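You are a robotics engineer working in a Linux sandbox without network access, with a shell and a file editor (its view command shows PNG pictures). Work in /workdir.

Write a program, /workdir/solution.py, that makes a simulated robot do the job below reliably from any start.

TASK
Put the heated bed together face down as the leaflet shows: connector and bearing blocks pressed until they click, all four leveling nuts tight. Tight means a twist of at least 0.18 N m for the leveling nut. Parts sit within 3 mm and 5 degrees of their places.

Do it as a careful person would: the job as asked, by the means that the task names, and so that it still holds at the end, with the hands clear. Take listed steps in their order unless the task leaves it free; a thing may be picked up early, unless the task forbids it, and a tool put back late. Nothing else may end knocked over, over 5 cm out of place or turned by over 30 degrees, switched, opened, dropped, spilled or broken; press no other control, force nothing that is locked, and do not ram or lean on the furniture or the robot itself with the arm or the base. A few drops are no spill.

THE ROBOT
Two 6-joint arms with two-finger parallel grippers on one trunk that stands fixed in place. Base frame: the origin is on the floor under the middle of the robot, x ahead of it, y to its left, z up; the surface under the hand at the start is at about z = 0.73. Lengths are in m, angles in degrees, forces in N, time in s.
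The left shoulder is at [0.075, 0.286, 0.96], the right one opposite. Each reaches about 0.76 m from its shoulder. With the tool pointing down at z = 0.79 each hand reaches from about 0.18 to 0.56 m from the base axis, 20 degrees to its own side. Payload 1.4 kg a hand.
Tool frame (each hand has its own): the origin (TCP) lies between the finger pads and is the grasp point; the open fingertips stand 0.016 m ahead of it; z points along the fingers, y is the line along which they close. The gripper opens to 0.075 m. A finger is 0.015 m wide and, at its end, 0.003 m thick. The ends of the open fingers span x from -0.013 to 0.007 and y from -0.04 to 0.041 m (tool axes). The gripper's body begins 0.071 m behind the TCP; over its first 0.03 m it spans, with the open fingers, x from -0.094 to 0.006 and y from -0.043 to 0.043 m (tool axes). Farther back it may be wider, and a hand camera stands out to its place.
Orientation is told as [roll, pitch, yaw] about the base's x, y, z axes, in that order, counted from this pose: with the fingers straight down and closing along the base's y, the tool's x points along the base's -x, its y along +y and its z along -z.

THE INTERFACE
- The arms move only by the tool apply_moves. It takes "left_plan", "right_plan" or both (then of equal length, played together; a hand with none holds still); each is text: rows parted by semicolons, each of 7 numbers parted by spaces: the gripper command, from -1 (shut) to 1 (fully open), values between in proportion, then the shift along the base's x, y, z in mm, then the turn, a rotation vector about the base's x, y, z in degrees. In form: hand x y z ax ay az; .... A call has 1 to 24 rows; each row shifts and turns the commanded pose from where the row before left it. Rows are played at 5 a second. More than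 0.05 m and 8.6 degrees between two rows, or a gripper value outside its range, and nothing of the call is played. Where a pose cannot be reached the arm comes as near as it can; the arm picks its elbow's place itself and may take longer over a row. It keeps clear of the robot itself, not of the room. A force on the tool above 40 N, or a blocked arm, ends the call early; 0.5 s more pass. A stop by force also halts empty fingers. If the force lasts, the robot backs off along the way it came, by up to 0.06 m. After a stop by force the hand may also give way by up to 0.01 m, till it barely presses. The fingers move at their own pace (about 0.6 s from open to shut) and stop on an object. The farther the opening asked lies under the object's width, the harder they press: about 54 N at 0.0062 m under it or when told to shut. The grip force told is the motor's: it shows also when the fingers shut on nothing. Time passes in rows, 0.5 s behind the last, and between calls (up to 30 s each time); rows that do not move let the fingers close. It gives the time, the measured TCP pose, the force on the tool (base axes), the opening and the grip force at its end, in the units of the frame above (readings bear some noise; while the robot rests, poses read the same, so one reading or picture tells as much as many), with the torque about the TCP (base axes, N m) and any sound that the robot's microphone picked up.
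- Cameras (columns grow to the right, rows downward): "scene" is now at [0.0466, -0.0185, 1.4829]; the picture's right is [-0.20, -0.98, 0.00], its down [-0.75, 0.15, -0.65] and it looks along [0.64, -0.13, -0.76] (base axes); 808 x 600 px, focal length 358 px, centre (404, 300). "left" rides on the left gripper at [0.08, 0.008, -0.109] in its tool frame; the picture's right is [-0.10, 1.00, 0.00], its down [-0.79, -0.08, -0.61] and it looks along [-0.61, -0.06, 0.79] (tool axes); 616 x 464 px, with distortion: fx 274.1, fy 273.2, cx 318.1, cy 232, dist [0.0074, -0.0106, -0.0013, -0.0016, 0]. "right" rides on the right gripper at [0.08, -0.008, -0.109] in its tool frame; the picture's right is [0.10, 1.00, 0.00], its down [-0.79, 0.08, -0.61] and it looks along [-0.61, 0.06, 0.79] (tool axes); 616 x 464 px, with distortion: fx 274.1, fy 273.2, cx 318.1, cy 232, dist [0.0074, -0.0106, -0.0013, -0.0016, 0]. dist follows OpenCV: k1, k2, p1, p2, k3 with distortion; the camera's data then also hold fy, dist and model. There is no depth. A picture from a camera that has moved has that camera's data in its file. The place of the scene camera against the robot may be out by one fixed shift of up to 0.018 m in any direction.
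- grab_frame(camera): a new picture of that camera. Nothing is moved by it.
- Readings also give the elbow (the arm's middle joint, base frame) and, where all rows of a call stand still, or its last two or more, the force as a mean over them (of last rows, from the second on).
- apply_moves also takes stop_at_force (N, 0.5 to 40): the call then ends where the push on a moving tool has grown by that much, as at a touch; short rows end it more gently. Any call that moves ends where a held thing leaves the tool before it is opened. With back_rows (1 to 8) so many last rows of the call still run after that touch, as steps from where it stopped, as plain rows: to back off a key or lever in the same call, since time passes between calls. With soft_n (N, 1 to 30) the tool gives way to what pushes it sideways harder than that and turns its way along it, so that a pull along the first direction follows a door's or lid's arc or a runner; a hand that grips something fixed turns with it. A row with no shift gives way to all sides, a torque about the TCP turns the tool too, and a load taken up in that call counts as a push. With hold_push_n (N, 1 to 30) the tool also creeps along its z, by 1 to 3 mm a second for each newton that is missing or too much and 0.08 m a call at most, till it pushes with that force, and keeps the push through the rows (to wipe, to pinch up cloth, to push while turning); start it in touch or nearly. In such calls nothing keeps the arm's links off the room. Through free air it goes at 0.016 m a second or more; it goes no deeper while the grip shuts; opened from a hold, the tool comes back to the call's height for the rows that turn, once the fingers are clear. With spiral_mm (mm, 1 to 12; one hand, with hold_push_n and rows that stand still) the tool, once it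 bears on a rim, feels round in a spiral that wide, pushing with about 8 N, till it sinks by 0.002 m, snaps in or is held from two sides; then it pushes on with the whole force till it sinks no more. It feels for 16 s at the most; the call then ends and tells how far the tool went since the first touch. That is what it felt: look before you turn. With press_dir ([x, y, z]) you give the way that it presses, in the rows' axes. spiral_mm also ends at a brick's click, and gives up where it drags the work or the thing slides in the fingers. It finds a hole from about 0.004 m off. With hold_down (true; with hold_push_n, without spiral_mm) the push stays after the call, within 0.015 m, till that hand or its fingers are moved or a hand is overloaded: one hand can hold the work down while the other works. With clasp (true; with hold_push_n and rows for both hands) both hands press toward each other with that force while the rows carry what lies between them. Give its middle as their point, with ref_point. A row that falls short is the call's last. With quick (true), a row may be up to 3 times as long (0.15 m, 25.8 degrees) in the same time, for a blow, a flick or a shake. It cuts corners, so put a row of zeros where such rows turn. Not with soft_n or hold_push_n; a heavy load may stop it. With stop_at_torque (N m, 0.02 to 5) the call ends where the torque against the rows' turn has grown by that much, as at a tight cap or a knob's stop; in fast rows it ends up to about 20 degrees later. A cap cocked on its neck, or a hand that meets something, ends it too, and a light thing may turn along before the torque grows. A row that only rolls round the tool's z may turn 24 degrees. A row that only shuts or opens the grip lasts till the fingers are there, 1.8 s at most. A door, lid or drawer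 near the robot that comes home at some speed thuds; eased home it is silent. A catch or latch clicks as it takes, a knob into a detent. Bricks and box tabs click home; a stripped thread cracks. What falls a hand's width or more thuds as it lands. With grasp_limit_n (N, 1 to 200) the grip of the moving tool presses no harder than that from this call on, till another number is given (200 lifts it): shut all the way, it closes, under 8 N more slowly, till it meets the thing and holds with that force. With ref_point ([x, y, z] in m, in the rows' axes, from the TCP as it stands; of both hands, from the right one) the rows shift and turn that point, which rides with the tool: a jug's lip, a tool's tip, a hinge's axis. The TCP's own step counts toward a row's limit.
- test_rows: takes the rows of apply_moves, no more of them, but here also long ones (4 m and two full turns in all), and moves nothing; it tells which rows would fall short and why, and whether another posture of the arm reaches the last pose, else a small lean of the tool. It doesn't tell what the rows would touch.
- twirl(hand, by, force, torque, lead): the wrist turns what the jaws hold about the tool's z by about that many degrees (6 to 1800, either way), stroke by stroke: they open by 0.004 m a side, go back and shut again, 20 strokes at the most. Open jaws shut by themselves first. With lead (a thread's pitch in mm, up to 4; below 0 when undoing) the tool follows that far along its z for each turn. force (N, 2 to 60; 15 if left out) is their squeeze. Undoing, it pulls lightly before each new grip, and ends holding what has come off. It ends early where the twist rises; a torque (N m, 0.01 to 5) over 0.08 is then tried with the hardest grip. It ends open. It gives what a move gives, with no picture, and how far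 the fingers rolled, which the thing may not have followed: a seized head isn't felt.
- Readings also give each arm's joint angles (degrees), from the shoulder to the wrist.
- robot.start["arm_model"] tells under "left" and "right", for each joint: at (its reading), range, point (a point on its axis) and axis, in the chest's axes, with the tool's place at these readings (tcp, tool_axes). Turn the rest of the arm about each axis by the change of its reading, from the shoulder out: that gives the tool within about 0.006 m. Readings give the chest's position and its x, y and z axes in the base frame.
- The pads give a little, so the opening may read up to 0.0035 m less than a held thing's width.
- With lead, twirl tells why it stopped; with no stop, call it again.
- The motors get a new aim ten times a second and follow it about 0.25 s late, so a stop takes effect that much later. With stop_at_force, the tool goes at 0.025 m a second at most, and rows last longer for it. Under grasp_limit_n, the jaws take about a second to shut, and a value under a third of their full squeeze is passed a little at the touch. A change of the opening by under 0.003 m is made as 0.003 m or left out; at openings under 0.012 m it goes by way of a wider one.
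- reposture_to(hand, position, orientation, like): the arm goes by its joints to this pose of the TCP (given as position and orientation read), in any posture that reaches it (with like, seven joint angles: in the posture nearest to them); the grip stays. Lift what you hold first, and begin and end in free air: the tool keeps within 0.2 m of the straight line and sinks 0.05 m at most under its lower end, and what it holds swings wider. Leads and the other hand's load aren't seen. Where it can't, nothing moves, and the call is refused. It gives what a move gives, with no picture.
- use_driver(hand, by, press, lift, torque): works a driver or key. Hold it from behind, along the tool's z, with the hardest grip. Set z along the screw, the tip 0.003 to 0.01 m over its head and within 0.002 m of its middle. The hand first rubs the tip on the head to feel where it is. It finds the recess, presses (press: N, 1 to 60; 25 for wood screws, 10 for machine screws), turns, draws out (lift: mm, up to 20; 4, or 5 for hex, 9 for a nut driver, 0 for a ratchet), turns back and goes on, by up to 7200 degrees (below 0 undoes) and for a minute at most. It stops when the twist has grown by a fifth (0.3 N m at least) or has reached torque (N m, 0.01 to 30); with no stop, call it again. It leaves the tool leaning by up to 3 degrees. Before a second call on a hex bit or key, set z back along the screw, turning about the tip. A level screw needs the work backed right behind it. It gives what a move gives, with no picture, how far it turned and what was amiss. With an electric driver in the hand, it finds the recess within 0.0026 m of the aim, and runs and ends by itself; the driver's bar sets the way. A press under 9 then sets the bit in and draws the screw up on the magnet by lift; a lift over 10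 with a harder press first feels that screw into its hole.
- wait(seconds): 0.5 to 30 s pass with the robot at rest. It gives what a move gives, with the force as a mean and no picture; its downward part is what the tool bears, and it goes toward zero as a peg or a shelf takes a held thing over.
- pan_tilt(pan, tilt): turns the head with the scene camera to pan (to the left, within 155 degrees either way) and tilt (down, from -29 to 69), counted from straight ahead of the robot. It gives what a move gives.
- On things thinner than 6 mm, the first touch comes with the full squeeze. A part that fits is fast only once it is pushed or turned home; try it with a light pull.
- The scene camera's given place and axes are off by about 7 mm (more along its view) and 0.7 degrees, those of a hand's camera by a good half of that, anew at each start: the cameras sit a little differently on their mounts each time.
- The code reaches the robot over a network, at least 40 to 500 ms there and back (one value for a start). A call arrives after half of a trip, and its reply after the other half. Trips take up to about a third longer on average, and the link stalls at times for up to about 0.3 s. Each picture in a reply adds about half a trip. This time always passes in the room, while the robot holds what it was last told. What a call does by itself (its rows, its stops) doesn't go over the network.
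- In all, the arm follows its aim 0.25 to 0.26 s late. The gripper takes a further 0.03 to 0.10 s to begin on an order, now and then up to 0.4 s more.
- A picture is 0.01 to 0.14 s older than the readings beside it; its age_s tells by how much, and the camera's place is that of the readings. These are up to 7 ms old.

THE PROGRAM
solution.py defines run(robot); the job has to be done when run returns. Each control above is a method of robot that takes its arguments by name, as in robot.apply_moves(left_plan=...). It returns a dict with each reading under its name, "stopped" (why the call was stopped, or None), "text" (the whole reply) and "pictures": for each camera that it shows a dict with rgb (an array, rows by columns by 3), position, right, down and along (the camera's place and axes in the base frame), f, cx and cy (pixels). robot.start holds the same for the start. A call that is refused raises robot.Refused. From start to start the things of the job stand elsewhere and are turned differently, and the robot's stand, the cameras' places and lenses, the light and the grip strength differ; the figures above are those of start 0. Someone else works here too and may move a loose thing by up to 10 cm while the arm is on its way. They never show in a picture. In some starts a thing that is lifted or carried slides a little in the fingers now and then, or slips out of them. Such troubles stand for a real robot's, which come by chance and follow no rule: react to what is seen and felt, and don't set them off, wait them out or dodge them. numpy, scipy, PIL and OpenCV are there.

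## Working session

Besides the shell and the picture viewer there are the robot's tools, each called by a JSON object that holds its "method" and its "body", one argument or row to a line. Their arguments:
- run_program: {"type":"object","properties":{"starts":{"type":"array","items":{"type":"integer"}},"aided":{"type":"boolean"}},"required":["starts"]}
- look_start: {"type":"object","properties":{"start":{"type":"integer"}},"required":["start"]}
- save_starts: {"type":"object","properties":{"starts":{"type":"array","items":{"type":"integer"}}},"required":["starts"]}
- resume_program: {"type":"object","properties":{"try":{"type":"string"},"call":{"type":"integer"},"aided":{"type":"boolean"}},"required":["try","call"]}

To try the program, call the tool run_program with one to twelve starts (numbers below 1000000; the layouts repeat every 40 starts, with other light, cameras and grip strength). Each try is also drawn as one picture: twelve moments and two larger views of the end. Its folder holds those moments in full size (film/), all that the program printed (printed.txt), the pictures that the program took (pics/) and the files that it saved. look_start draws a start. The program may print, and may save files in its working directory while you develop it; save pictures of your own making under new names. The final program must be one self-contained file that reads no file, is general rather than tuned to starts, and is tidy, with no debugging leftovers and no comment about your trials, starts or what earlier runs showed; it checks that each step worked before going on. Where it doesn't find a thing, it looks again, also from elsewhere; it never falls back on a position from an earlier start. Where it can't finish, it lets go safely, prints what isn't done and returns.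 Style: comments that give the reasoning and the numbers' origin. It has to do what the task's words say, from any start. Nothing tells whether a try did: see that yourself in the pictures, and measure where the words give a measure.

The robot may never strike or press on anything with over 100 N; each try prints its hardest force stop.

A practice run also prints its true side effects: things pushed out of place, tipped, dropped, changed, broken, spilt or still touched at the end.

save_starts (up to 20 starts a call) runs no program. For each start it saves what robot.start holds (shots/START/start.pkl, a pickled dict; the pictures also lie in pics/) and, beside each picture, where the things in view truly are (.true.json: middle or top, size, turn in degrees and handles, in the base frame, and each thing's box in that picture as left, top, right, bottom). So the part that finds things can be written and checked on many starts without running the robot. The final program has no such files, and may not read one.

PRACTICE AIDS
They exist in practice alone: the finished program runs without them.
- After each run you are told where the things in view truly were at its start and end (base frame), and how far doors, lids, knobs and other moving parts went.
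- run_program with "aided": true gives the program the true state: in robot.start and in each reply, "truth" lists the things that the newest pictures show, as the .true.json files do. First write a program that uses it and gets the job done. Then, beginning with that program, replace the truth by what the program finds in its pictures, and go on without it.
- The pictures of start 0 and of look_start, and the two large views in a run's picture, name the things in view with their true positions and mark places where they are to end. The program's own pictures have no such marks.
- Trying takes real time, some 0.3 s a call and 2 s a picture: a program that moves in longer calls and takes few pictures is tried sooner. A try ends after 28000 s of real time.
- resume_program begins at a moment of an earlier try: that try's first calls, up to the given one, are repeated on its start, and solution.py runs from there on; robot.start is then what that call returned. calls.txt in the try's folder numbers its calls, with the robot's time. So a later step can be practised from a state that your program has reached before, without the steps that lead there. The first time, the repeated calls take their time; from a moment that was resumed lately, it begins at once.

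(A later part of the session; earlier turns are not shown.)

View /workdir/runs/027_start4/film.png

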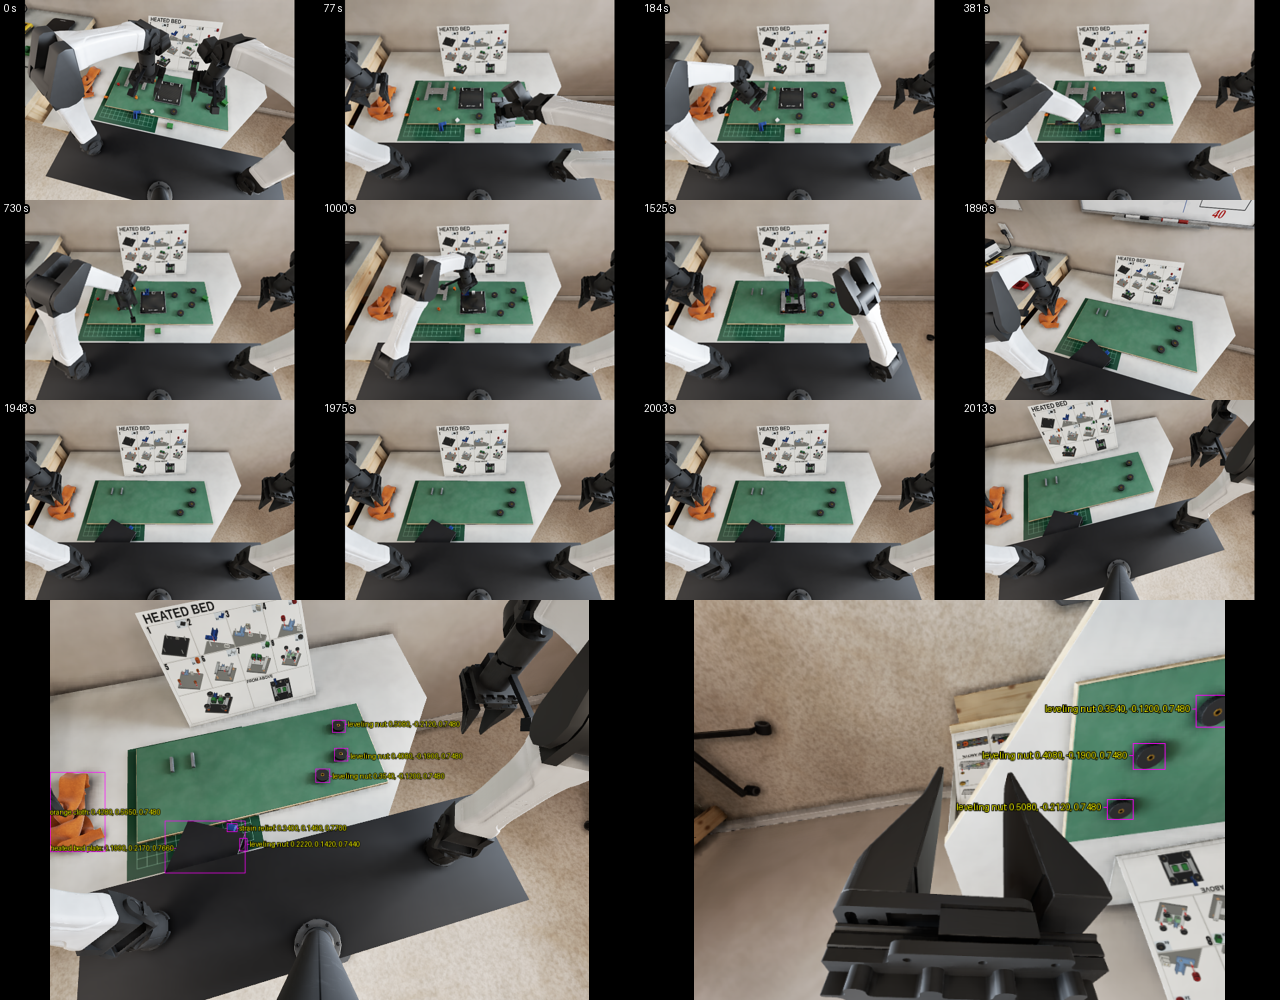

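```bash
cd /workdir; ls; wc -l src/*.py
```

```text
build.py
dev
lg.sh
pics
res.sh
runs
shots
solution.py
src
src_v1
src_v2
src_v3
start0
tmp
   186 src/10_geometry.py
   117 src/15_parts.py
   105 src/17_camera.py
   301 src/20_arm.py
   215 src/30_plate.py
   262 src/40_finding.py
   115 src/50_moves.py
   160 src/60_cell.py
    74 src/65_survey.py
   187 src/70_grasps.py
   187 src/75_handling.py
   183 src/80_fitting.py
   146 src/85_nuts.py
   107 src/88_near.py
   146 src/90_job.py
  2491 total
```

```bash
cd /workdir; cat src/10_geometry.py src/15_parts.py src/17_camera.py src/20_arm.py
```

```text
import collections
import contextlib
import functools
import itertools
import math
import re

import cv2
import numpy as np
from scipy.spatial import ConvexHull

MM = 1e-3
rad, deg = np.radians, np.degrees
UP = np.array([0.0, 0.0, 1.0])


class Trouble(Exception):
    """A step did not work out; the text says which and why."""


# ---------------------------------------------------------------------------
# Poses. A pose is a 4 x 4 matrix; a small motion is (shift, rotation vector).
# ---------------------------------------------------------------------------

def rot_x(a):
    c, s = math.cos(a), math.sin(a)
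    return np.array([[1, 0, 0], [0, c, -s], [0, s, c]])


def rot_y(a):
    c, s = math.cos(a), math.sin(a)
    return np.array([[c, 0, s], [0, 1, 0], [-s, 0, c]])


def rot_z(a):
    c, s = math.cos(a), math.sin(a)
    return np.array([[c, -s, 0], [s, c, 0], [0, 0, 1]])


def rot(vector):
    return cv2.Rodrigues(np.array(vector, float))[0]


def rotvec(R):
    v = 0.5 * np.array([R[2, 1] - R[1, 2], R[0, 2] - R[2, 0], R[1, 0] - R[0, 1]])
    s, c = norm(v), 0.5 * (R[0, 0] + R[1, 1] + R[2, 2] - 1)
    if s < 1e-4:
        return v if c > 0 else cv2.Rodrigues(np.array(R))[0].ravel()
    return v * (math.atan2(s, c) / s)


def norm(v):
    return math.sqrt(np.dot(v, v))


def unit(v):
    return v / (np.linalg.norm(v, axis=-1, keepdims=True) + 1e-12)


def pose(R=None, p=(0, 0, 0)):
    T = np.eye(4)
    if R is not None:
        T[:3, :3] = R
    T[:3, 3] = p
    return T


def inverse(T):
    return pose(T[:3, :3].T, -T[:3, :3].T @ T[:3, 3])


def apply(T, points):
    return np.asarray(points) @ T[:3, :3].T + T[:3, 3]


def shifted(T, shift):
    T = np.array(T)
    T[..., :3, 3] += shift
    return T


def turned(T, R, centre):
    """T after the rotation R about that point."""
    return pose(R, centre - R @ centre) @ T


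def moved(T, step):
    """T after a small motion about its own origin, given in the outer axes."""
    return pose(rot(step[3:]) @ T[:3, :3], T[:3, 3] + step[:3])


def difference(T, start):
    """The motion that takes start to T (the inverse of moved)."""
    return np.concatenate([T[:3, 3] - start[:3, 3], rotvec(T[:3, :3] @ start[:3, :3].T)])


def heading(T):
    return math.atan2(T[1, 0], T[0, 0])


def angle_between(a, b):
    return math.acos(min(1.0, max(-1.0, np.dot(a, b) / (norm(a) * norm(b)))))


def turn_onto(a, b):
    """The shortest rotation that takes direction a to direction b."""
    return rot(unit(np.cross(a, b)) * angle_between(a, b))


# ---------------------------------------------------------------------------
# Shapes: unions of convex solids, with the edges that a picture shows of them.
# ---------------------------------------------------------------------------

class Shape:
    """All sizes in mm. boxes: (x0, x1, y0, y1, z0, z1); rods: upright cylinders (x, y, r, z0, z1);
    rings and lines: drawn on a face, as (centre, r, axis) and (start, end). step: between edge points."""

    def __init__(self, boxes=(), rods=(), rings=(), lines=(), step=1.5):
        self.rods, self.step = np.array(rods, float).reshape(-1, 5) * MM, step * MM
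        circle = np.array([(math.cos(a), math.sin(a)) for a in np.arange(16) * np.pi / 8])
        solids = [list(itertools.product(b[:2], b[2:4], b[4:])) for b in boxes]
        solids += [[(x + r * c, y + r * s, z) for c, s in circle for z in ends] for x, y, r, *ends in rods]
        self.solids = [np.array(s, float) * MM for s in solids]
        self.corners = np.vstack(self.solids)
        self.centre = 0.5 * (self.corners.min(0) + self.corners.max(0))
        self.radius = np.linalg.norm(self.corners - self.centre, axis=1).max()
        planes = [np.unique(ConvexHull(s).equations.round(7), axis=0) for s in self.solids]
        most = max(map(len, planes))
        self.planes = np.array([p[np.arange(most) % len(p)] for p in planes])
        samples = [self.box_edges(np.reshape(b, (3, 2)) * MM) for b in boxes]
        circles = [((x, y, z), r, 2) for x, y, r, *ends in rods for z in ends] + list(rings)
        samples += [self.circle(np.array(c) * MM, r * MM, axis) for c, r, axis in circles]
        for a, b in np.array(lines) * MM:
            samples += [np.r_[a + unit(b - a) * t, unit(b - a)] for t in self.spread(0, norm(b - a))]
        self.points, self.tangents = np.hsplit(np.vstack(samples), 2)

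    def spread(self, a, b):
        n = max(1, int((b - a) / self.step + 0.3))
        return a + (b - a) * (np.arange(n) + 0.5) / n

    def box_edges(self, box):
        """Points and tangents on a box's edges, where the whole shape really has a crease."""
        out = []
        for along in range(3):
            u, v = (along + 1) % 3, (along + 2) % 3
            for a, b in itertools.product(box[u], box[v]):
                t = self.spread(*box[along])
                rows = np.zeros((len(t), 6))
                rows[:, along], rows[:, u], rows[:, v], rows[:, 3 + along] = t, a, b, 1
                filled = sum(self.distance(rows[:, :3] + 0.2 * MM * (i * np.eye(3)[u] + j * np.eye(3)[v])) < 0
                             for i in (-1, 1) for j in (-1, 1))
                out.append(rows[filled % 2 == 1])
        return np.vstack(out)

    def circle(self, centre, r, axis):
        n = max(14, int(2 * np.pi * r / self.step))
        a = np.arange(n)[:, None] * 2 * np.pi / n
        u, v = np.eye(3)[(axis + 1) % 3], np.eye(3)[(axis + 2) % 3]
        return np.hstack([centre + r * (np.cos(a) * u + np.sin(a) * v), np.cos(a) * v - np.sin(a) * u])

    def edges(self, eye):
        """The fixed edges and the outlines of the rods as seen from eye."""
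        points, tangents = [self.points], [self.tangents]
        for x, y, r, z0, z1 in self.rods:
            towards = math.atan2(eye[1] - y, eye[0] - x)
            half = math.acos(min(1.0, r / max(1e-6, math.hypot(eye[0] - x, eye[1] - y))))
            z = self.spread(z0, z1)
            for a in (towards - half, towards + half):
                points.append(np.c_[np.full(len(z), x + r * math.cos(a)), np.full(len(z), y + r * math.sin(a)), z])
                tangents.append(np.tile(UP, (len(z), 1)))
        return np.vstack(points), np.vstack(tangents)

    def heights(self, points):
        return self.planes[..., :3] @ np.transpose(points) + self.planes[..., 3:]

    def distance(self, points):
        """How far points lie outside the shape (a little less off its corners); below 0 inside."""
        return self.heights(points).max(1).min(0)

    def hides(self, points, eye, grow):
        """Whether the shape, grown by that much, stands between the points and the eye."""
        a, b = self.heights(points) - grow, self.heights([eye]) - grow
        cut = a / np.where(np.abs(a - b) < 1e-12, 1e-12, a - b)
        enters = np.where(a > 0, np.where(b > 0, 2.0, cut), 0.0).max(1)
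        leaves = np.where((a <= 0) & (b > 0), cut, 1.0).min(1)
        return (enters < leaves).any(0)


# ---------------------------------------------------------------------------
# The things of the job, in mm, measured by fitting edges in close-up pictures.
# A part's origin is under its middle (the relief's: under its stud hole), as it
# stands in the assembly. The plate's origin is the middle of its upper face,
# with the socket towards +y. The board's +y points away from the robot.
# ---------------------------------------------------------------------------

# Heights are counted from the plate, which the cameras measure best; the table is "at about 0.73".
TABLE_Z, BOARD_Z, PLATE_Z = 0.730, 0.742, 0.748
STUDS = [(-55, 55), (55, 55), (55, -55), (-55, -55)]
SOCKET = (5, 60)
BOARD = Shape([(-350, 350, -150, 150, -12, 0)], step=20)
BOARD_HALF = BOARD.corners[:, :2].max(0)
PLATE = Shape([(-75, 75, -75, 75, -6, 0), (-5.4, 15.4, 53.1, 66.9, 0, 7)],
              [(x, y, 2.7, 0, 31) for x, y in STUDS] + [(-32, 55, 2.5, 0, 7)], step=4)
# The leaflet leans back by 27 degrees from a foot 50 mm behind the board; here as four steps.
LEAFLET = Shape([(-260, 260, 185 + z / 2, 400, -12, z + 65) for z in (0, 65, 130, 195)], step=100)
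# The two rails on which the carriage waits, in its axes.
RAILS = Shape([(x - 5, x + 5, -32, 32, -9, -0.5) for x in (-29, 29)], step=20)


class Kind:
    """A kind of part. rests: the ways it can lie, as turns from upright. period: the turn about its upright
    after which it looks the same, 0 if it is round. spot: its radius as a spot of colour on the table.
    holds: where it can be pinched: the turn of the closing line from its y, its width there, and points in
    the middle between the pads, each with a cost for being a poorer one."""

    def __init__(self, name, count, shape, rests, period, spot, holds):
        self.name, self.count, self.shape, self.period, self.spot = name, count, shape, rad(period), spot * MM
        self.rests, self.holds = [rot(rad(r)) for r in rests], holds


def spacer_shape(height):
    return Shape(rods=[(0, 0, 8, 0, height)], rings=[((0, 0, z), 2.8, 2) for z in (0, height)])


UPRIGHT, OVER, ON_X, ON_Y = (0, 0, 0), (180, 0, 0), (0, 90, 0), (90, 0, 0)
RELIEF = Kind("strain relief", 1,
              Shape([(-9, 32, -8, 8, 0, 4.8), (13.6, 30.5, 8, 38, 0, 4), (13.6, 16, 8, 38, 0, 13),
                     (28.1, 30.5, 8, 38, 0, 13)],
                    rings=[((x, 0, z), 2.8, 2) for x in (0, 23) for z in (0, 4.8)], step=2),
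              [UPRIGHT, (0, 100, 0), (153, 0, 0), OVER, ON_Y, (-90, 0, 0)], 360, 18,
              [(90, 16.9, {(22, 17, 8): 0, (22, 23, 8): 0.3, (22, 30, 7): 1}),
               (0, 16, {(-2, 0, 5): 0.5, (2, 0, 5): 0.5})])
CONNECTOR = Kind("connector", 1,
                 Shape([(-9, 9, -6, 6, 7, 20), (-8, 8, -4.5, 4.5, 0, 7)],
                       rings=[((x, 0, 20), 1.8, 2) for x in (-4.2, 4.2)], step=1.3),
                 [UPRIGHT, OVER, ON_X, ON_Y], 180, 11,
                 [(0, 12, {(0, 0, 15): 0}), (90, 18, {(0, 0, 15): 0, (0, -2.5, 14): 0.4, (0, 2.5, 14): 0.4})])
SHORT_SPACER = Kind("short spacer", 1, spacer_shape(13), [UPRIGHT, ON_Y], 0, 9, [(0, 16, {(0, 0, 7.5): 0})])
TALL_SPACER = Kind("tall spacer", 3, spacer_shape(18), [UPRIGHT, ON_Y], 0, 10,
                   [(0, 16, {(0, 0, 9): 0, (0, 0, 12): 0.1})])
CARRIAGE = Kind("carriage", 1,
                Shape([(44, 66, -66, 66, 0, 4), (-66, -44, -66, 66, 0, 4), (-44, 44, -22, 22, 0, 4)],
                      [(x, y, 2, 4, 10) for x in (-22, 22) for y in (-10, 10)],
                      [((x, y, 4), 2.9, 2) for x, y in STUDS], step=4),
                [UPRIGHT], 180, 0,
                [(0, 44, {(0, 0, 3): 0}), (90, 22, {(x, y, 3): 1.5 for x in (-55, 55) for y in (-42, 42)})])
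SEAM = [(13, 16, 6), (-13, 16, 6), (-13, -16, 6), (13, -16, 6)]
BLOCK = Kind("bearing block", 2,
             Shape([(-13, 13, -16, 16, 0, 25)], rings=[((0, y, 16), r, 1) for y in (-16.4, 16.4) for r in (4, 7.5)],
                   lines=list(zip(SEAM, SEAM[1:] + SEAM[:1])), step=2),
             [UPRIGHT, OVER, ON_X, ON_Y], 180, 17, [(0, 32, {(0, 0, 14): 0}), (90, 26, {(0, 0, 14): 0})])
NUT = Kind("leveling nut", 4,
           Shape(rods=[(0, 0, 19, 3, 12.4), (0, 0, 7, 0, 3)], rings=[((0, 0, 12.6), r, 2) for r in (2.5, 4.9)], step=2),
           [UPRIGHT, OVER, ON_Y], 0, 19, [(0, 38, {(0, 0, 7.7): 0, (0, 0, 9.5): 0.4})])
KINDS = (RELIEF, CONNECTOR, SHORT_SPACER, TALL_SPACER, CARRIAGE, BLOCK, NUT)


class Part:
    def __init__(self, kind, T):
        self.kind, self.pose = kind, T
        self.raised, self.tight = 0.0, False  # of a nut: how high it still is on its thread, and whether it is tight

    @property
    def centre(self):
        return apply(self.pose, self.kind.shape.centre)


def lowest(kind, T):
    return apply(T, kind.shape.corners)[:, 2].min()


def highest(kind, T):
    return apply(T, kind.shape.corners)[:, 2].max()


def finger(opening, side):
    """The corners of one finger, in mm: 3 mm thick at its tip, 26 mm at its root on the camera's side."""
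    return np.array([(x, side * (opening / MM / 2 + y), z) for x, z, thick in
                     ((6.5, 16, 3), (-7, 16, 3), (6.5, -58, 26), (-94, -58, 9)) for y in (0, thick)])


@functools.lru_cache(None)
def gripper_points(opening_mm):
    """Points on the skin of the hand, close together near the fingertips; and for each, how far it has to keep
    from things beside it and below it. That grows by 4 in 100 from the tips, for a lean of 2 degrees, and
    beyond the fingers also makes up for the gaps between the points."""
    points = []
    for side in (1, -1):
        corners = finger(opening_mm * MM, side)
        for z in (16, 13, 10, 6, 2, -3, -9, -16, -24, -34, -46, -58):
            share = (16 - z) / 74
            near = corners[0:2] + share * (corners[4:6] - corners[0:2])
            far = corners[2:4] + share * (corners[6:8] - corners[2:4])
            points += [a + t * (b - a) for a, b in zip(near, far) for t in np.linspace(0, 1, 3 + int(6 * share))]
    on_fingers = len(points)
    points += itertools.product(np.linspace(-94, 6, 5), np.linspace(-45, 45, 4), (-62, -101))  # body
    points += itertools.product((-76, -12), (-32, 32), (-140, -200))                           # wrist
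    camera = rot_y(rad(-38))  # a 30 mm cube behind the lens, which sits 8 mm to one side or the other
    points += [camera @ p + (80, 0, -109) for p in itertools.product((-16, 16), (-25, 0, 25), (1, -32))]
    points = np.array(points, float)
    lean = 0.04 * np.maximum(np.hypot(points[:, 0], points[:, 2] - 16) - 7, 0)
    beyond = np.arange(len(points)) >= on_fingers
    return points * MM, (lean + 8 * beyond) * MM, (1.2 + lean + 2 * beyond) * MM


# ---------------------------------------------------------------------------
# Pictures.
# ---------------------------------------------------------------------------

def sample(image, pixels, smooth=cv2.INTER_LINEAR):
    """The image's values at an array of pixels of any shape."""
    flat = np.asarray(pixels, np.float32).reshape(-1, 2)
    padded = np.resize(flat, (len(flat) // 1024 + 1, 1024, 2)) if len(flat) > 1024 else flat[None]
    if not len(flat):
        return np.zeros(np.shape(pixels)[:-1] + image.shape[2:], image.dtype)
    values = cv2.remap(image, padded, None, smooth, borderMode=cv2.BORDER_REPLICATE)
    return values.reshape((-1,) + image.shape[2:])[:len(flat)].reshape(np.shape(pixels)[:-1] + image.shape[2:])


def blurred(image, sigma):
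    return cv2.GaussianBlur(image, (0, 0), sigma)


def ramp(value, zero, one):
    return np.clip((value - zero) / (one - zero), 0, 1)


class View:
    """A picture, its lens, and the camera's pose (x right, y down, z along the view)."""

    def __init__(self, picture):
        self.picture = np.asarray(picture["rgb"], np.uint8)
        self.focal = np.array([picture["f"], picture.get("fy", picture["f"])])
        self.centre = np.array([picture["cx"], picture["cy"]]) - 0.5  # pixel 0 is centred on 0.5 there
        self.distortion = picture.get("dist", (0, 0, 0, 0, 0))
        u, _, v = np.linalg.svd(np.array([picture["right"], picture["down"], picture["along"]]).T)
< truncated lines 337-450 >
... give a pose, or each of an array of poses, elbow up; not numbers where it is too far away."""
    x, y, z = (T[..., :3, 3] - T[..., :3, :3] @ WRIST_TO_TCP - ARM_BASE[side]).T
    swing, R = np.arctan2(y, x), (T[..., :3, :3] @ POINTING_DOWN).T
    ahead, across = np.cos(swing) * R[:, 0] + np.sin(swing) * R[:, 1], np.cos(swing) * R[:, 1] - np.sin(swing) * R[:, 0]
    pitch, lean = np.arctan2(ahead[2], R[2, 2]), -np.arcsin(np.clip(across[2], -1, 1))
    r, z = np.hypot(x, y) - SHOULDER_OUT + WRIST_LINK * np.sin(pitch), z + WRIST_LINK * np.cos(pitch)
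    c = (r * r + z * z - UPPER_ARM ** 2 - FOREARM ** 2) / (2 * UPPER_ARM * FOREARM)
    bend = np.arccos(np.where(np.abs(c) <= 1, c, np.nan))
    shoulder = np.arctan2(r, z) - np.arctan2(FOREARM * np.sin(bend), UPPER_ARM + FOREARM * c)
    elbow = bend + ELBOW_BEND
    return np.array([swing, shoulder, elbow, pitch + np.pi - shoulder - elbow, lean, np.arctan2(*across[:2])]).T


def weight_torques(side, q):
    """The torque that the arm's own weight puts on each joint."""
    T, axes, points = chain(side, q)
    centres = [*(points[1:4] + points[2:5]) / 2, points[4], points[4] + T[:3, :3] @ (0.01, 0, 0.07)]
    torques = np.zeros(6)
    for last, (mass, centre) in enumerate(zip(LINK_MASSES, centres), 2):
        arm = centre - points[:last]
        torques[:last] += 9.81 * mass * (arm[:, 0] * axes[:last, 1] - arm[:, 1] * axes[:last, 0])
    return torques


def read_tool(side, reply):
    roll, pitch, yaw = rad(reply[side + "_orientation"])
    return pose(rot_z(yaw) @ rot_y(pitch) @ rot_x(roll) @ POINTING_DOWN, reply[side + "_position"])


def read_joints(side, reply):
    """Joints and pose are both told rounded (0.1 degree, 0.1 mm); together they tell the joints finer."""
    j, sign = rad(reply[side + "_joint angles"]), 1 if side == "right" else -1
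    q = np.array([sign * j[0], j[1], j[3], j[4], -sign * (j[5] - np.pi / 2), -sign * j[6]])
    weight = np.array([rad(0.04) / (0.1 * MM)] * 3 + [0.8] * 3)
    J, gap = jacobian(side, q) * weight[:, None], difference(read_tool(side, reply), chain(side, q)[0]) * weight
    return q + np.linalg.solve(J.T @ J + np.eye(6), J.T @ gap)


# The links are not quite where the motors tell. What is unknown about that, as one vector for each arm:
OFFSET, SAG, PLAY, STAND, MOUNT = (slice(i, i + 6) for i in range(0, 30, 6))
ARM_GUESS = np.concatenate([np.zeros(6),                                # each joint's zero
                            rad([0, 0.04, 0.04, 0.28, 0.8, 0]),         # its sag for 1 N m
                            rad([0.18, 0.07, 0.02, 0.02, 0.08, 0.03]),  # half its play
                            rad([0, 0, 0, 0, -0.8, 0]),                 # how the robot stands
                            np.zeros(6)])                               # how the camera sits
ARM_DOUBT = np.concatenate([rad([0.8, 0.8, 0.8, 2.5, 2.5, 2.5]),
                            rad([1e-4, 0.02, 0.03, 0.1, 0.3, 1e-4]),
                            rad([0.08, 0.05, 0.04, 0.04, 0.06, 0.04]),
                            [5 * MM, 5 * MM, 10 * MM], rad([0.4, 0.6, 1e-3]),
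                            [3 * MM, 3 * MM, 6 * MM], rad([0.4, 0.4, 0.4])])

# Dry friction, per joint: by LAG a moving joint trails its command when it comes to rest. A joint at
# rest does not follow small commands at all, but a pulse of one row moves it by
# PULSE_GAIN * (height - PULSE_FLOOR), give or take PULSE_SCATTER. That allows steps of half a mm.
LAG = rad([0.25, 1.3, 0.9, 0.8, 0.5, 0.6])
STIFFNESS = np.array([80, 80, 80, 10, 10, 10])  # N m for each radian between command and joint
PULSE_FLOOR = rad([0.8, 2.45, 1.6, 1.1, 0.9, 1.0])
PULSE_GAIN = np.array([0.4, 0.55, 0.5, 0.36, 0.32, 0.33])
PULSE_SCATTER = rad([0.1, 0.11, 0.25, 0.09, 0.04, 0.08])


def quietest_step(J, miss):
    """The step against this miss by those joints that promise the least error: each one that is moved adds its
    scatter, and a small lean of the tool is a good price for a quiet wrist joint doing a big one's work."""
    levers, best = (J * J).sum(0), (np.inf, None)
    for used in (list(c) for n in range(1, 6) for c in itertools.combinations((0, 2, 3, 4, 5), n)):
        step = np.zeros(6)
        step[used] = np.linalg.solve(J[:, used].T @ J[:, used] + np.diag(0.02 * levers[used]), J[:, used].T @ miss)
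        error = ((miss - J @ step) ** 2).sum() + (levers * (PULSE_SCATTER ** 2 + 0.04 * step ** 2))[used].sum()
        best = min(best, (error, step), key=lambda b: b[0])
    return best[1]


class Arm:
    """One arm: its readings, its command, and what is known about where it truly is."""

    def __init__(self, robot, side):
        self.robot, self.side, self.errors = robot, side, ARM_GUESS.copy()
        self.reply = robot.start
        self.q, self.slack = read_joints(side, robot.start), np.zeros(6)
        self.command, self.grip = read_tool(side, robot.start), 1.0
        self.mount = inverse(self.command) @ View(robot.start["pictures"][side]).pose
        # Each for turning back and forth, as they differ; both are learnt on the way.
        self.lag, self.floor = np.array([LAG, LAG]), np.array([PULSE_FLOOR, PULSE_FLOOR])
        self.sounds, self.calibrated, self.adrift = [], False, False

    def reading(self, name):
        return self.reply[f"{self.side}_{name}"]

    @property
    def opening(self):
        return self.reading("opening")

    def state(self, q=None):
        """All that the true pose depends on besides the errors."""
        q = self.q if q is None else q
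        return q, weight_torques(self.side, q), self.slack

    def stand(self, errors):
        return moved(pose(p=ARM_BASE[self.side]), errors[STAND]) @ pose(p=-ARM_BASE[self.side])

    def tool(self, state=None, errors=None):
        """Where the tool truly is."""
        q, torques, slack = state or self.state()
        e = self.errors if errors is None else errors
        return self.stand(e) @ chain(self.side, q + e[OFFSET] + e[SAG] * torques - e[PLAY] * slack)[0]

    def camera(self, state=None, errors=None):
        e = self.errors if errors is None else errors
        return self.tool(state, e) @ self.mount @ moved(np.eye(4), e[MOUNT])

    def joints(self, T):
        """The readings at which the tool is truly at T, sag and play aside. T may be an array of poses."""
        return joints_for(self.side, inverse(self.stand(self.errors)) @ T) - self.errors[OFFSET]

    def solve(self, T, spare=0.0):
        """The readings at which the tool is truly at T, play aside; None if that is out of reach."""
        q = self.joints(T)
        if not ((q > JOINT_LOW + spare) & (q < JOINT_HIGH - spare)).all():
            return None
        return q - self.errors[SAG] * weight_torques(self.side, q)

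    def reach(self, T):
        q = self.solve(T, -RESERVE)
        if q is None:
            raise Trouble(f"the {self.side} hand does not reach {T[:3, 3].round(2)}")
        return q

    def note(self, reply, way=()):
        """Takes a reply in. way: the joints passed, which tell on which side of its play each joint ends."""
        q = read_joints(self.side, reply)
        play = np.maximum(self.errors[PLAY], rad(0.01))
        for step in np.diff([self.q, *way, q], axis=0):
            self.slack = np.clip(self.slack + step / play, -1, 1)
        self.q, self.reply = q, reply
        self.sounds += re.findall("snap|click|pop|crack", " ".join(re.findall("heard:.*", reply["text"])))

    def play(self, commands, way=(), **options):
        """Plays joint commands as rows. True if all ran; else the command is set anew where the arm is."""
        rows = []
        for q in commands:
            T = chain(self.side, q)[0]
            step = difference(T, self.command)
            parts = int(max(norm(step[:3]) / 0.049, norm(step[3:]) / rad(8.5))) + 1
            rows += [np.r_[self.grip, step[:3] / MM / parts, deg(step[3:]) / parts]] * parts
            self.command = T
        for first in range(0, len(rows), 24):
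            plan = ";".join(" ".join(f"{v:.5f}" for v in row) for row in rows[first:first + 24])
            reply = self.robot.apply_moves(**{self.side + "_plan": plan}, **options)
            self.note(reply, way if first + 24 >= len(rows) and not reply["stopped"] else ())
            if reply["stopped"]:
                self.command, self.adrift = read_tool(self.side, reply), True
                return False
        return True

    def anchor(self, q):
        """Rows are steps from the robot's own command, which it shifts after a stop or a row that fell short.
        Only reposture_to sets it outright. For free air."""
        self.command = chain(self.side, q)[0]
        R = self.command[:3, :3] @ POINTING_DOWN
        angles = deg([math.atan2(R[2, 1], R[2, 2]), -math.asin(R[2, 0]), heading(R)])
        self.note(self.robot.reposture_to(hand=self.side, position=self.command[:3, 3].tolist(),
                                          orientation=angles.tolist()))
        self.adrift = False

    def trailing(self, lead):
        """By how much the joints trail when they move forth (1) or back (-1)."""
        return lead * np.where(lead > 0, self.lag[1], self.lag[0])

    def glide(self, way, free=False, **options):
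        """Runs through these joints, one a row. The commands lead by the lag, so that the arm keeps to the way.
        free: nothing is touched, so what the joints fall short by tells their lag."""
        way = np.array([*way, way[-1]])
        lead, run, commands = np.zeros(6), np.zeros(6), []
        for step, q in zip(np.diff([self.q, *way], axis=0), way):
            lead, run = np.clip(lead + step / rad(0.25), -1, 1), np.where(run * step < 0, 0, run) + step
            commands.append(q + self.trailing(lead))
        done = self.play(commands, way[:-3], **options)
        short = (way[-1] - self.q) * np.sign(run)
        if done and free and not self.adrift and np.abs(short).max() < rad(1.5):
            learnt = (run > 0).astype(int), np.arange(6)
            self.lag[learnt] = np.clip(self.lag[learnt] + 0.3 * short * (np.abs(run) > rad(1.5)), 0, 2.5 * LAG)
        P('glide', self.side, done, free, deg(short), deg(run), file='glides')  #D
        return done

    def pulse(self, step):
        """Moves the joints by about that step (2 degrees at most) and leaves the motors without strain."""
        start, slack, up, active = self.q, self.slack, (step > 0).astype(int), step != 0
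        floor = self.floor[up, np.arange(6)]
        if not self.play([start, start + np.sign(step) * floor + step / PULSE_GAIN, start]):
            return False
        self.slack = np.where(active, self.slack, slack)  # what the other joints' readings did is noise
        # Friction differs with posture and load, so the floor is set right by what came of the pulse.
        done = (self.q - start) * np.sign(step)
        short = np.where(done < rad(0.03), np.maximum(np.abs(step), rad(0.15)), np.abs(step) - done) / PULSE_GAIN
        trust = 0.4 / (1 + np.abs(step) / rad(0.5))
        self.floor[up, np.arange(6)] = np.clip(floor + active * trust * short, 0.4 * PULSE_FLOOR, 2.4 * PULSE_FLOOR)
        return True

    def levers(self, point):
        """How each joint moves a point given in the tool's axes."""
        J = jacobian(self.side, self.q)
        J[:3] += np.cross(J[3:].T, self.tool()[:3, :3] @ point).T
        return J

    def gap(self, T, point):
        """The motion from where the tool is to T, as that of a point given in the tool's axes."""
        return difference(T @ pose(p=point), self.tool() @ pose(p=point))

    def aim(self, T, point, within, heights, pulses=8):
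        """Pulses the tool to a place between these heights over T, from which the shoulder alone brings it to T.
        A single joint's way is the only one that friction cannot bend. within: the allowed miss across, in
        lean and in turn. Pulses cannot take a lean out; they are only kept from adding much to it."""
        scale = np.array(within)[[0, 0, 0, 1, 1, 2]]
        for _ in range(pulses):
            J, gap = self.levers(point), self.gap(T, point)
            lowered = (np.eye(6) - np.outer(J[:, 1], np.eye(6)[2]) / J[2, 1]) / scale[:, None]
            miss, step = lowered @ gap, np.zeros(6)
            # Long pulses stray, also downwards, so they are made higher up.
            low, high = np.add(heights, np.clip(0.7 * (norm(miss[:2]) * scale[0] - 3 * MM), 0, 8 * MM))
            if max(norm(miss[:2]), abs(miss[5])) > 1 and -gap[2] > low - 2.5 * MM:
                miss[3:5] /= max(1.0, norm(miss[3:5]))
                step = quietest_step(lowered @ J, miss)
                step += np.maximum(self.errors[PLAY], 0) * (np.sign(step) - self.slack) * (step != 0)
            height = J[2] @ step - gap[2]
            if not low < height < high:
                step[1] = ((low + high) / 2 - height) / J[2, 1]
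            P('aim', _, mmdeg(lowered @ gap * scale), 'h', -gap[2] * 1e3, 'step', (100 * deg(step)).round(), file='pulses')  #D
            if not step.any() or not self.pulse(step * min(1.0, rad(2) / np.abs(step).max())):
                return

    def lower(self, depth, point):
        """Lets the shoulder alone take the point down by that much, 4 mm a row, or press with 0.4 N for each mm
        left. On a short way one row goes further, to break the joint loose. Gives the last command."""
        shoulder, turn = np.eye(6)[1], -depth / self.levers(point)[2, 1]
        start, n = self.q + shoulder * self.lag[1, 1], int(abs(depth) / (4 * MM)) + 1
        self.play([start + shoulder * t for t in (*np.arange(1, n) * turn / n, max(turn, LAG[1]), turn, turn)])
        return start + shoulder * turn

    def wobble(self, command, size, twist):
        """The soft wrist joints strain round in a circle about the command, twice. A part that bears on the
        flank of a round tip slides downhill more easily than uphill, so this works it onto the peg."""
        turns = np.arange(12) * np.pi / 3
        sway = np.c_[np.zeros((12, 3)), np.cos(turns), np.sin(turns), np.sin(turns / 2)]
        swaying = command + sway * (LAG + (0, 0, 0, size, 0.7 * size, twist))
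        self.play([*swaying, command + np.eye(6)[5] * LAG[5], command])

    def spring(self, force, point):
        """How far each joint's command has to be ahead for its spring to bear its share of a force at the point."""
        return force @ self.levers(point)[:3] / STIFFNESS

    def strain(self, force, point):
        """The same for a joint at rest, whose friction has to be overcome as well."""
        ahead = self.spring(force, point)
        return ahead + self.trailing(np.clip(ahead / LAG, -1, 1))

    def set_opening(self, opening, squeeze=None):
        """Works the fingers while the arm stands still; four rows, as they take 0.6 s and may begin late."""
        self.grip = float(np.clip(2 * opening / FULL_OPENING - 1, -1, 1))
        self.play([self.q] * 4, **({"grasp_limit_n": squeeze} if squeeze else {}))
```

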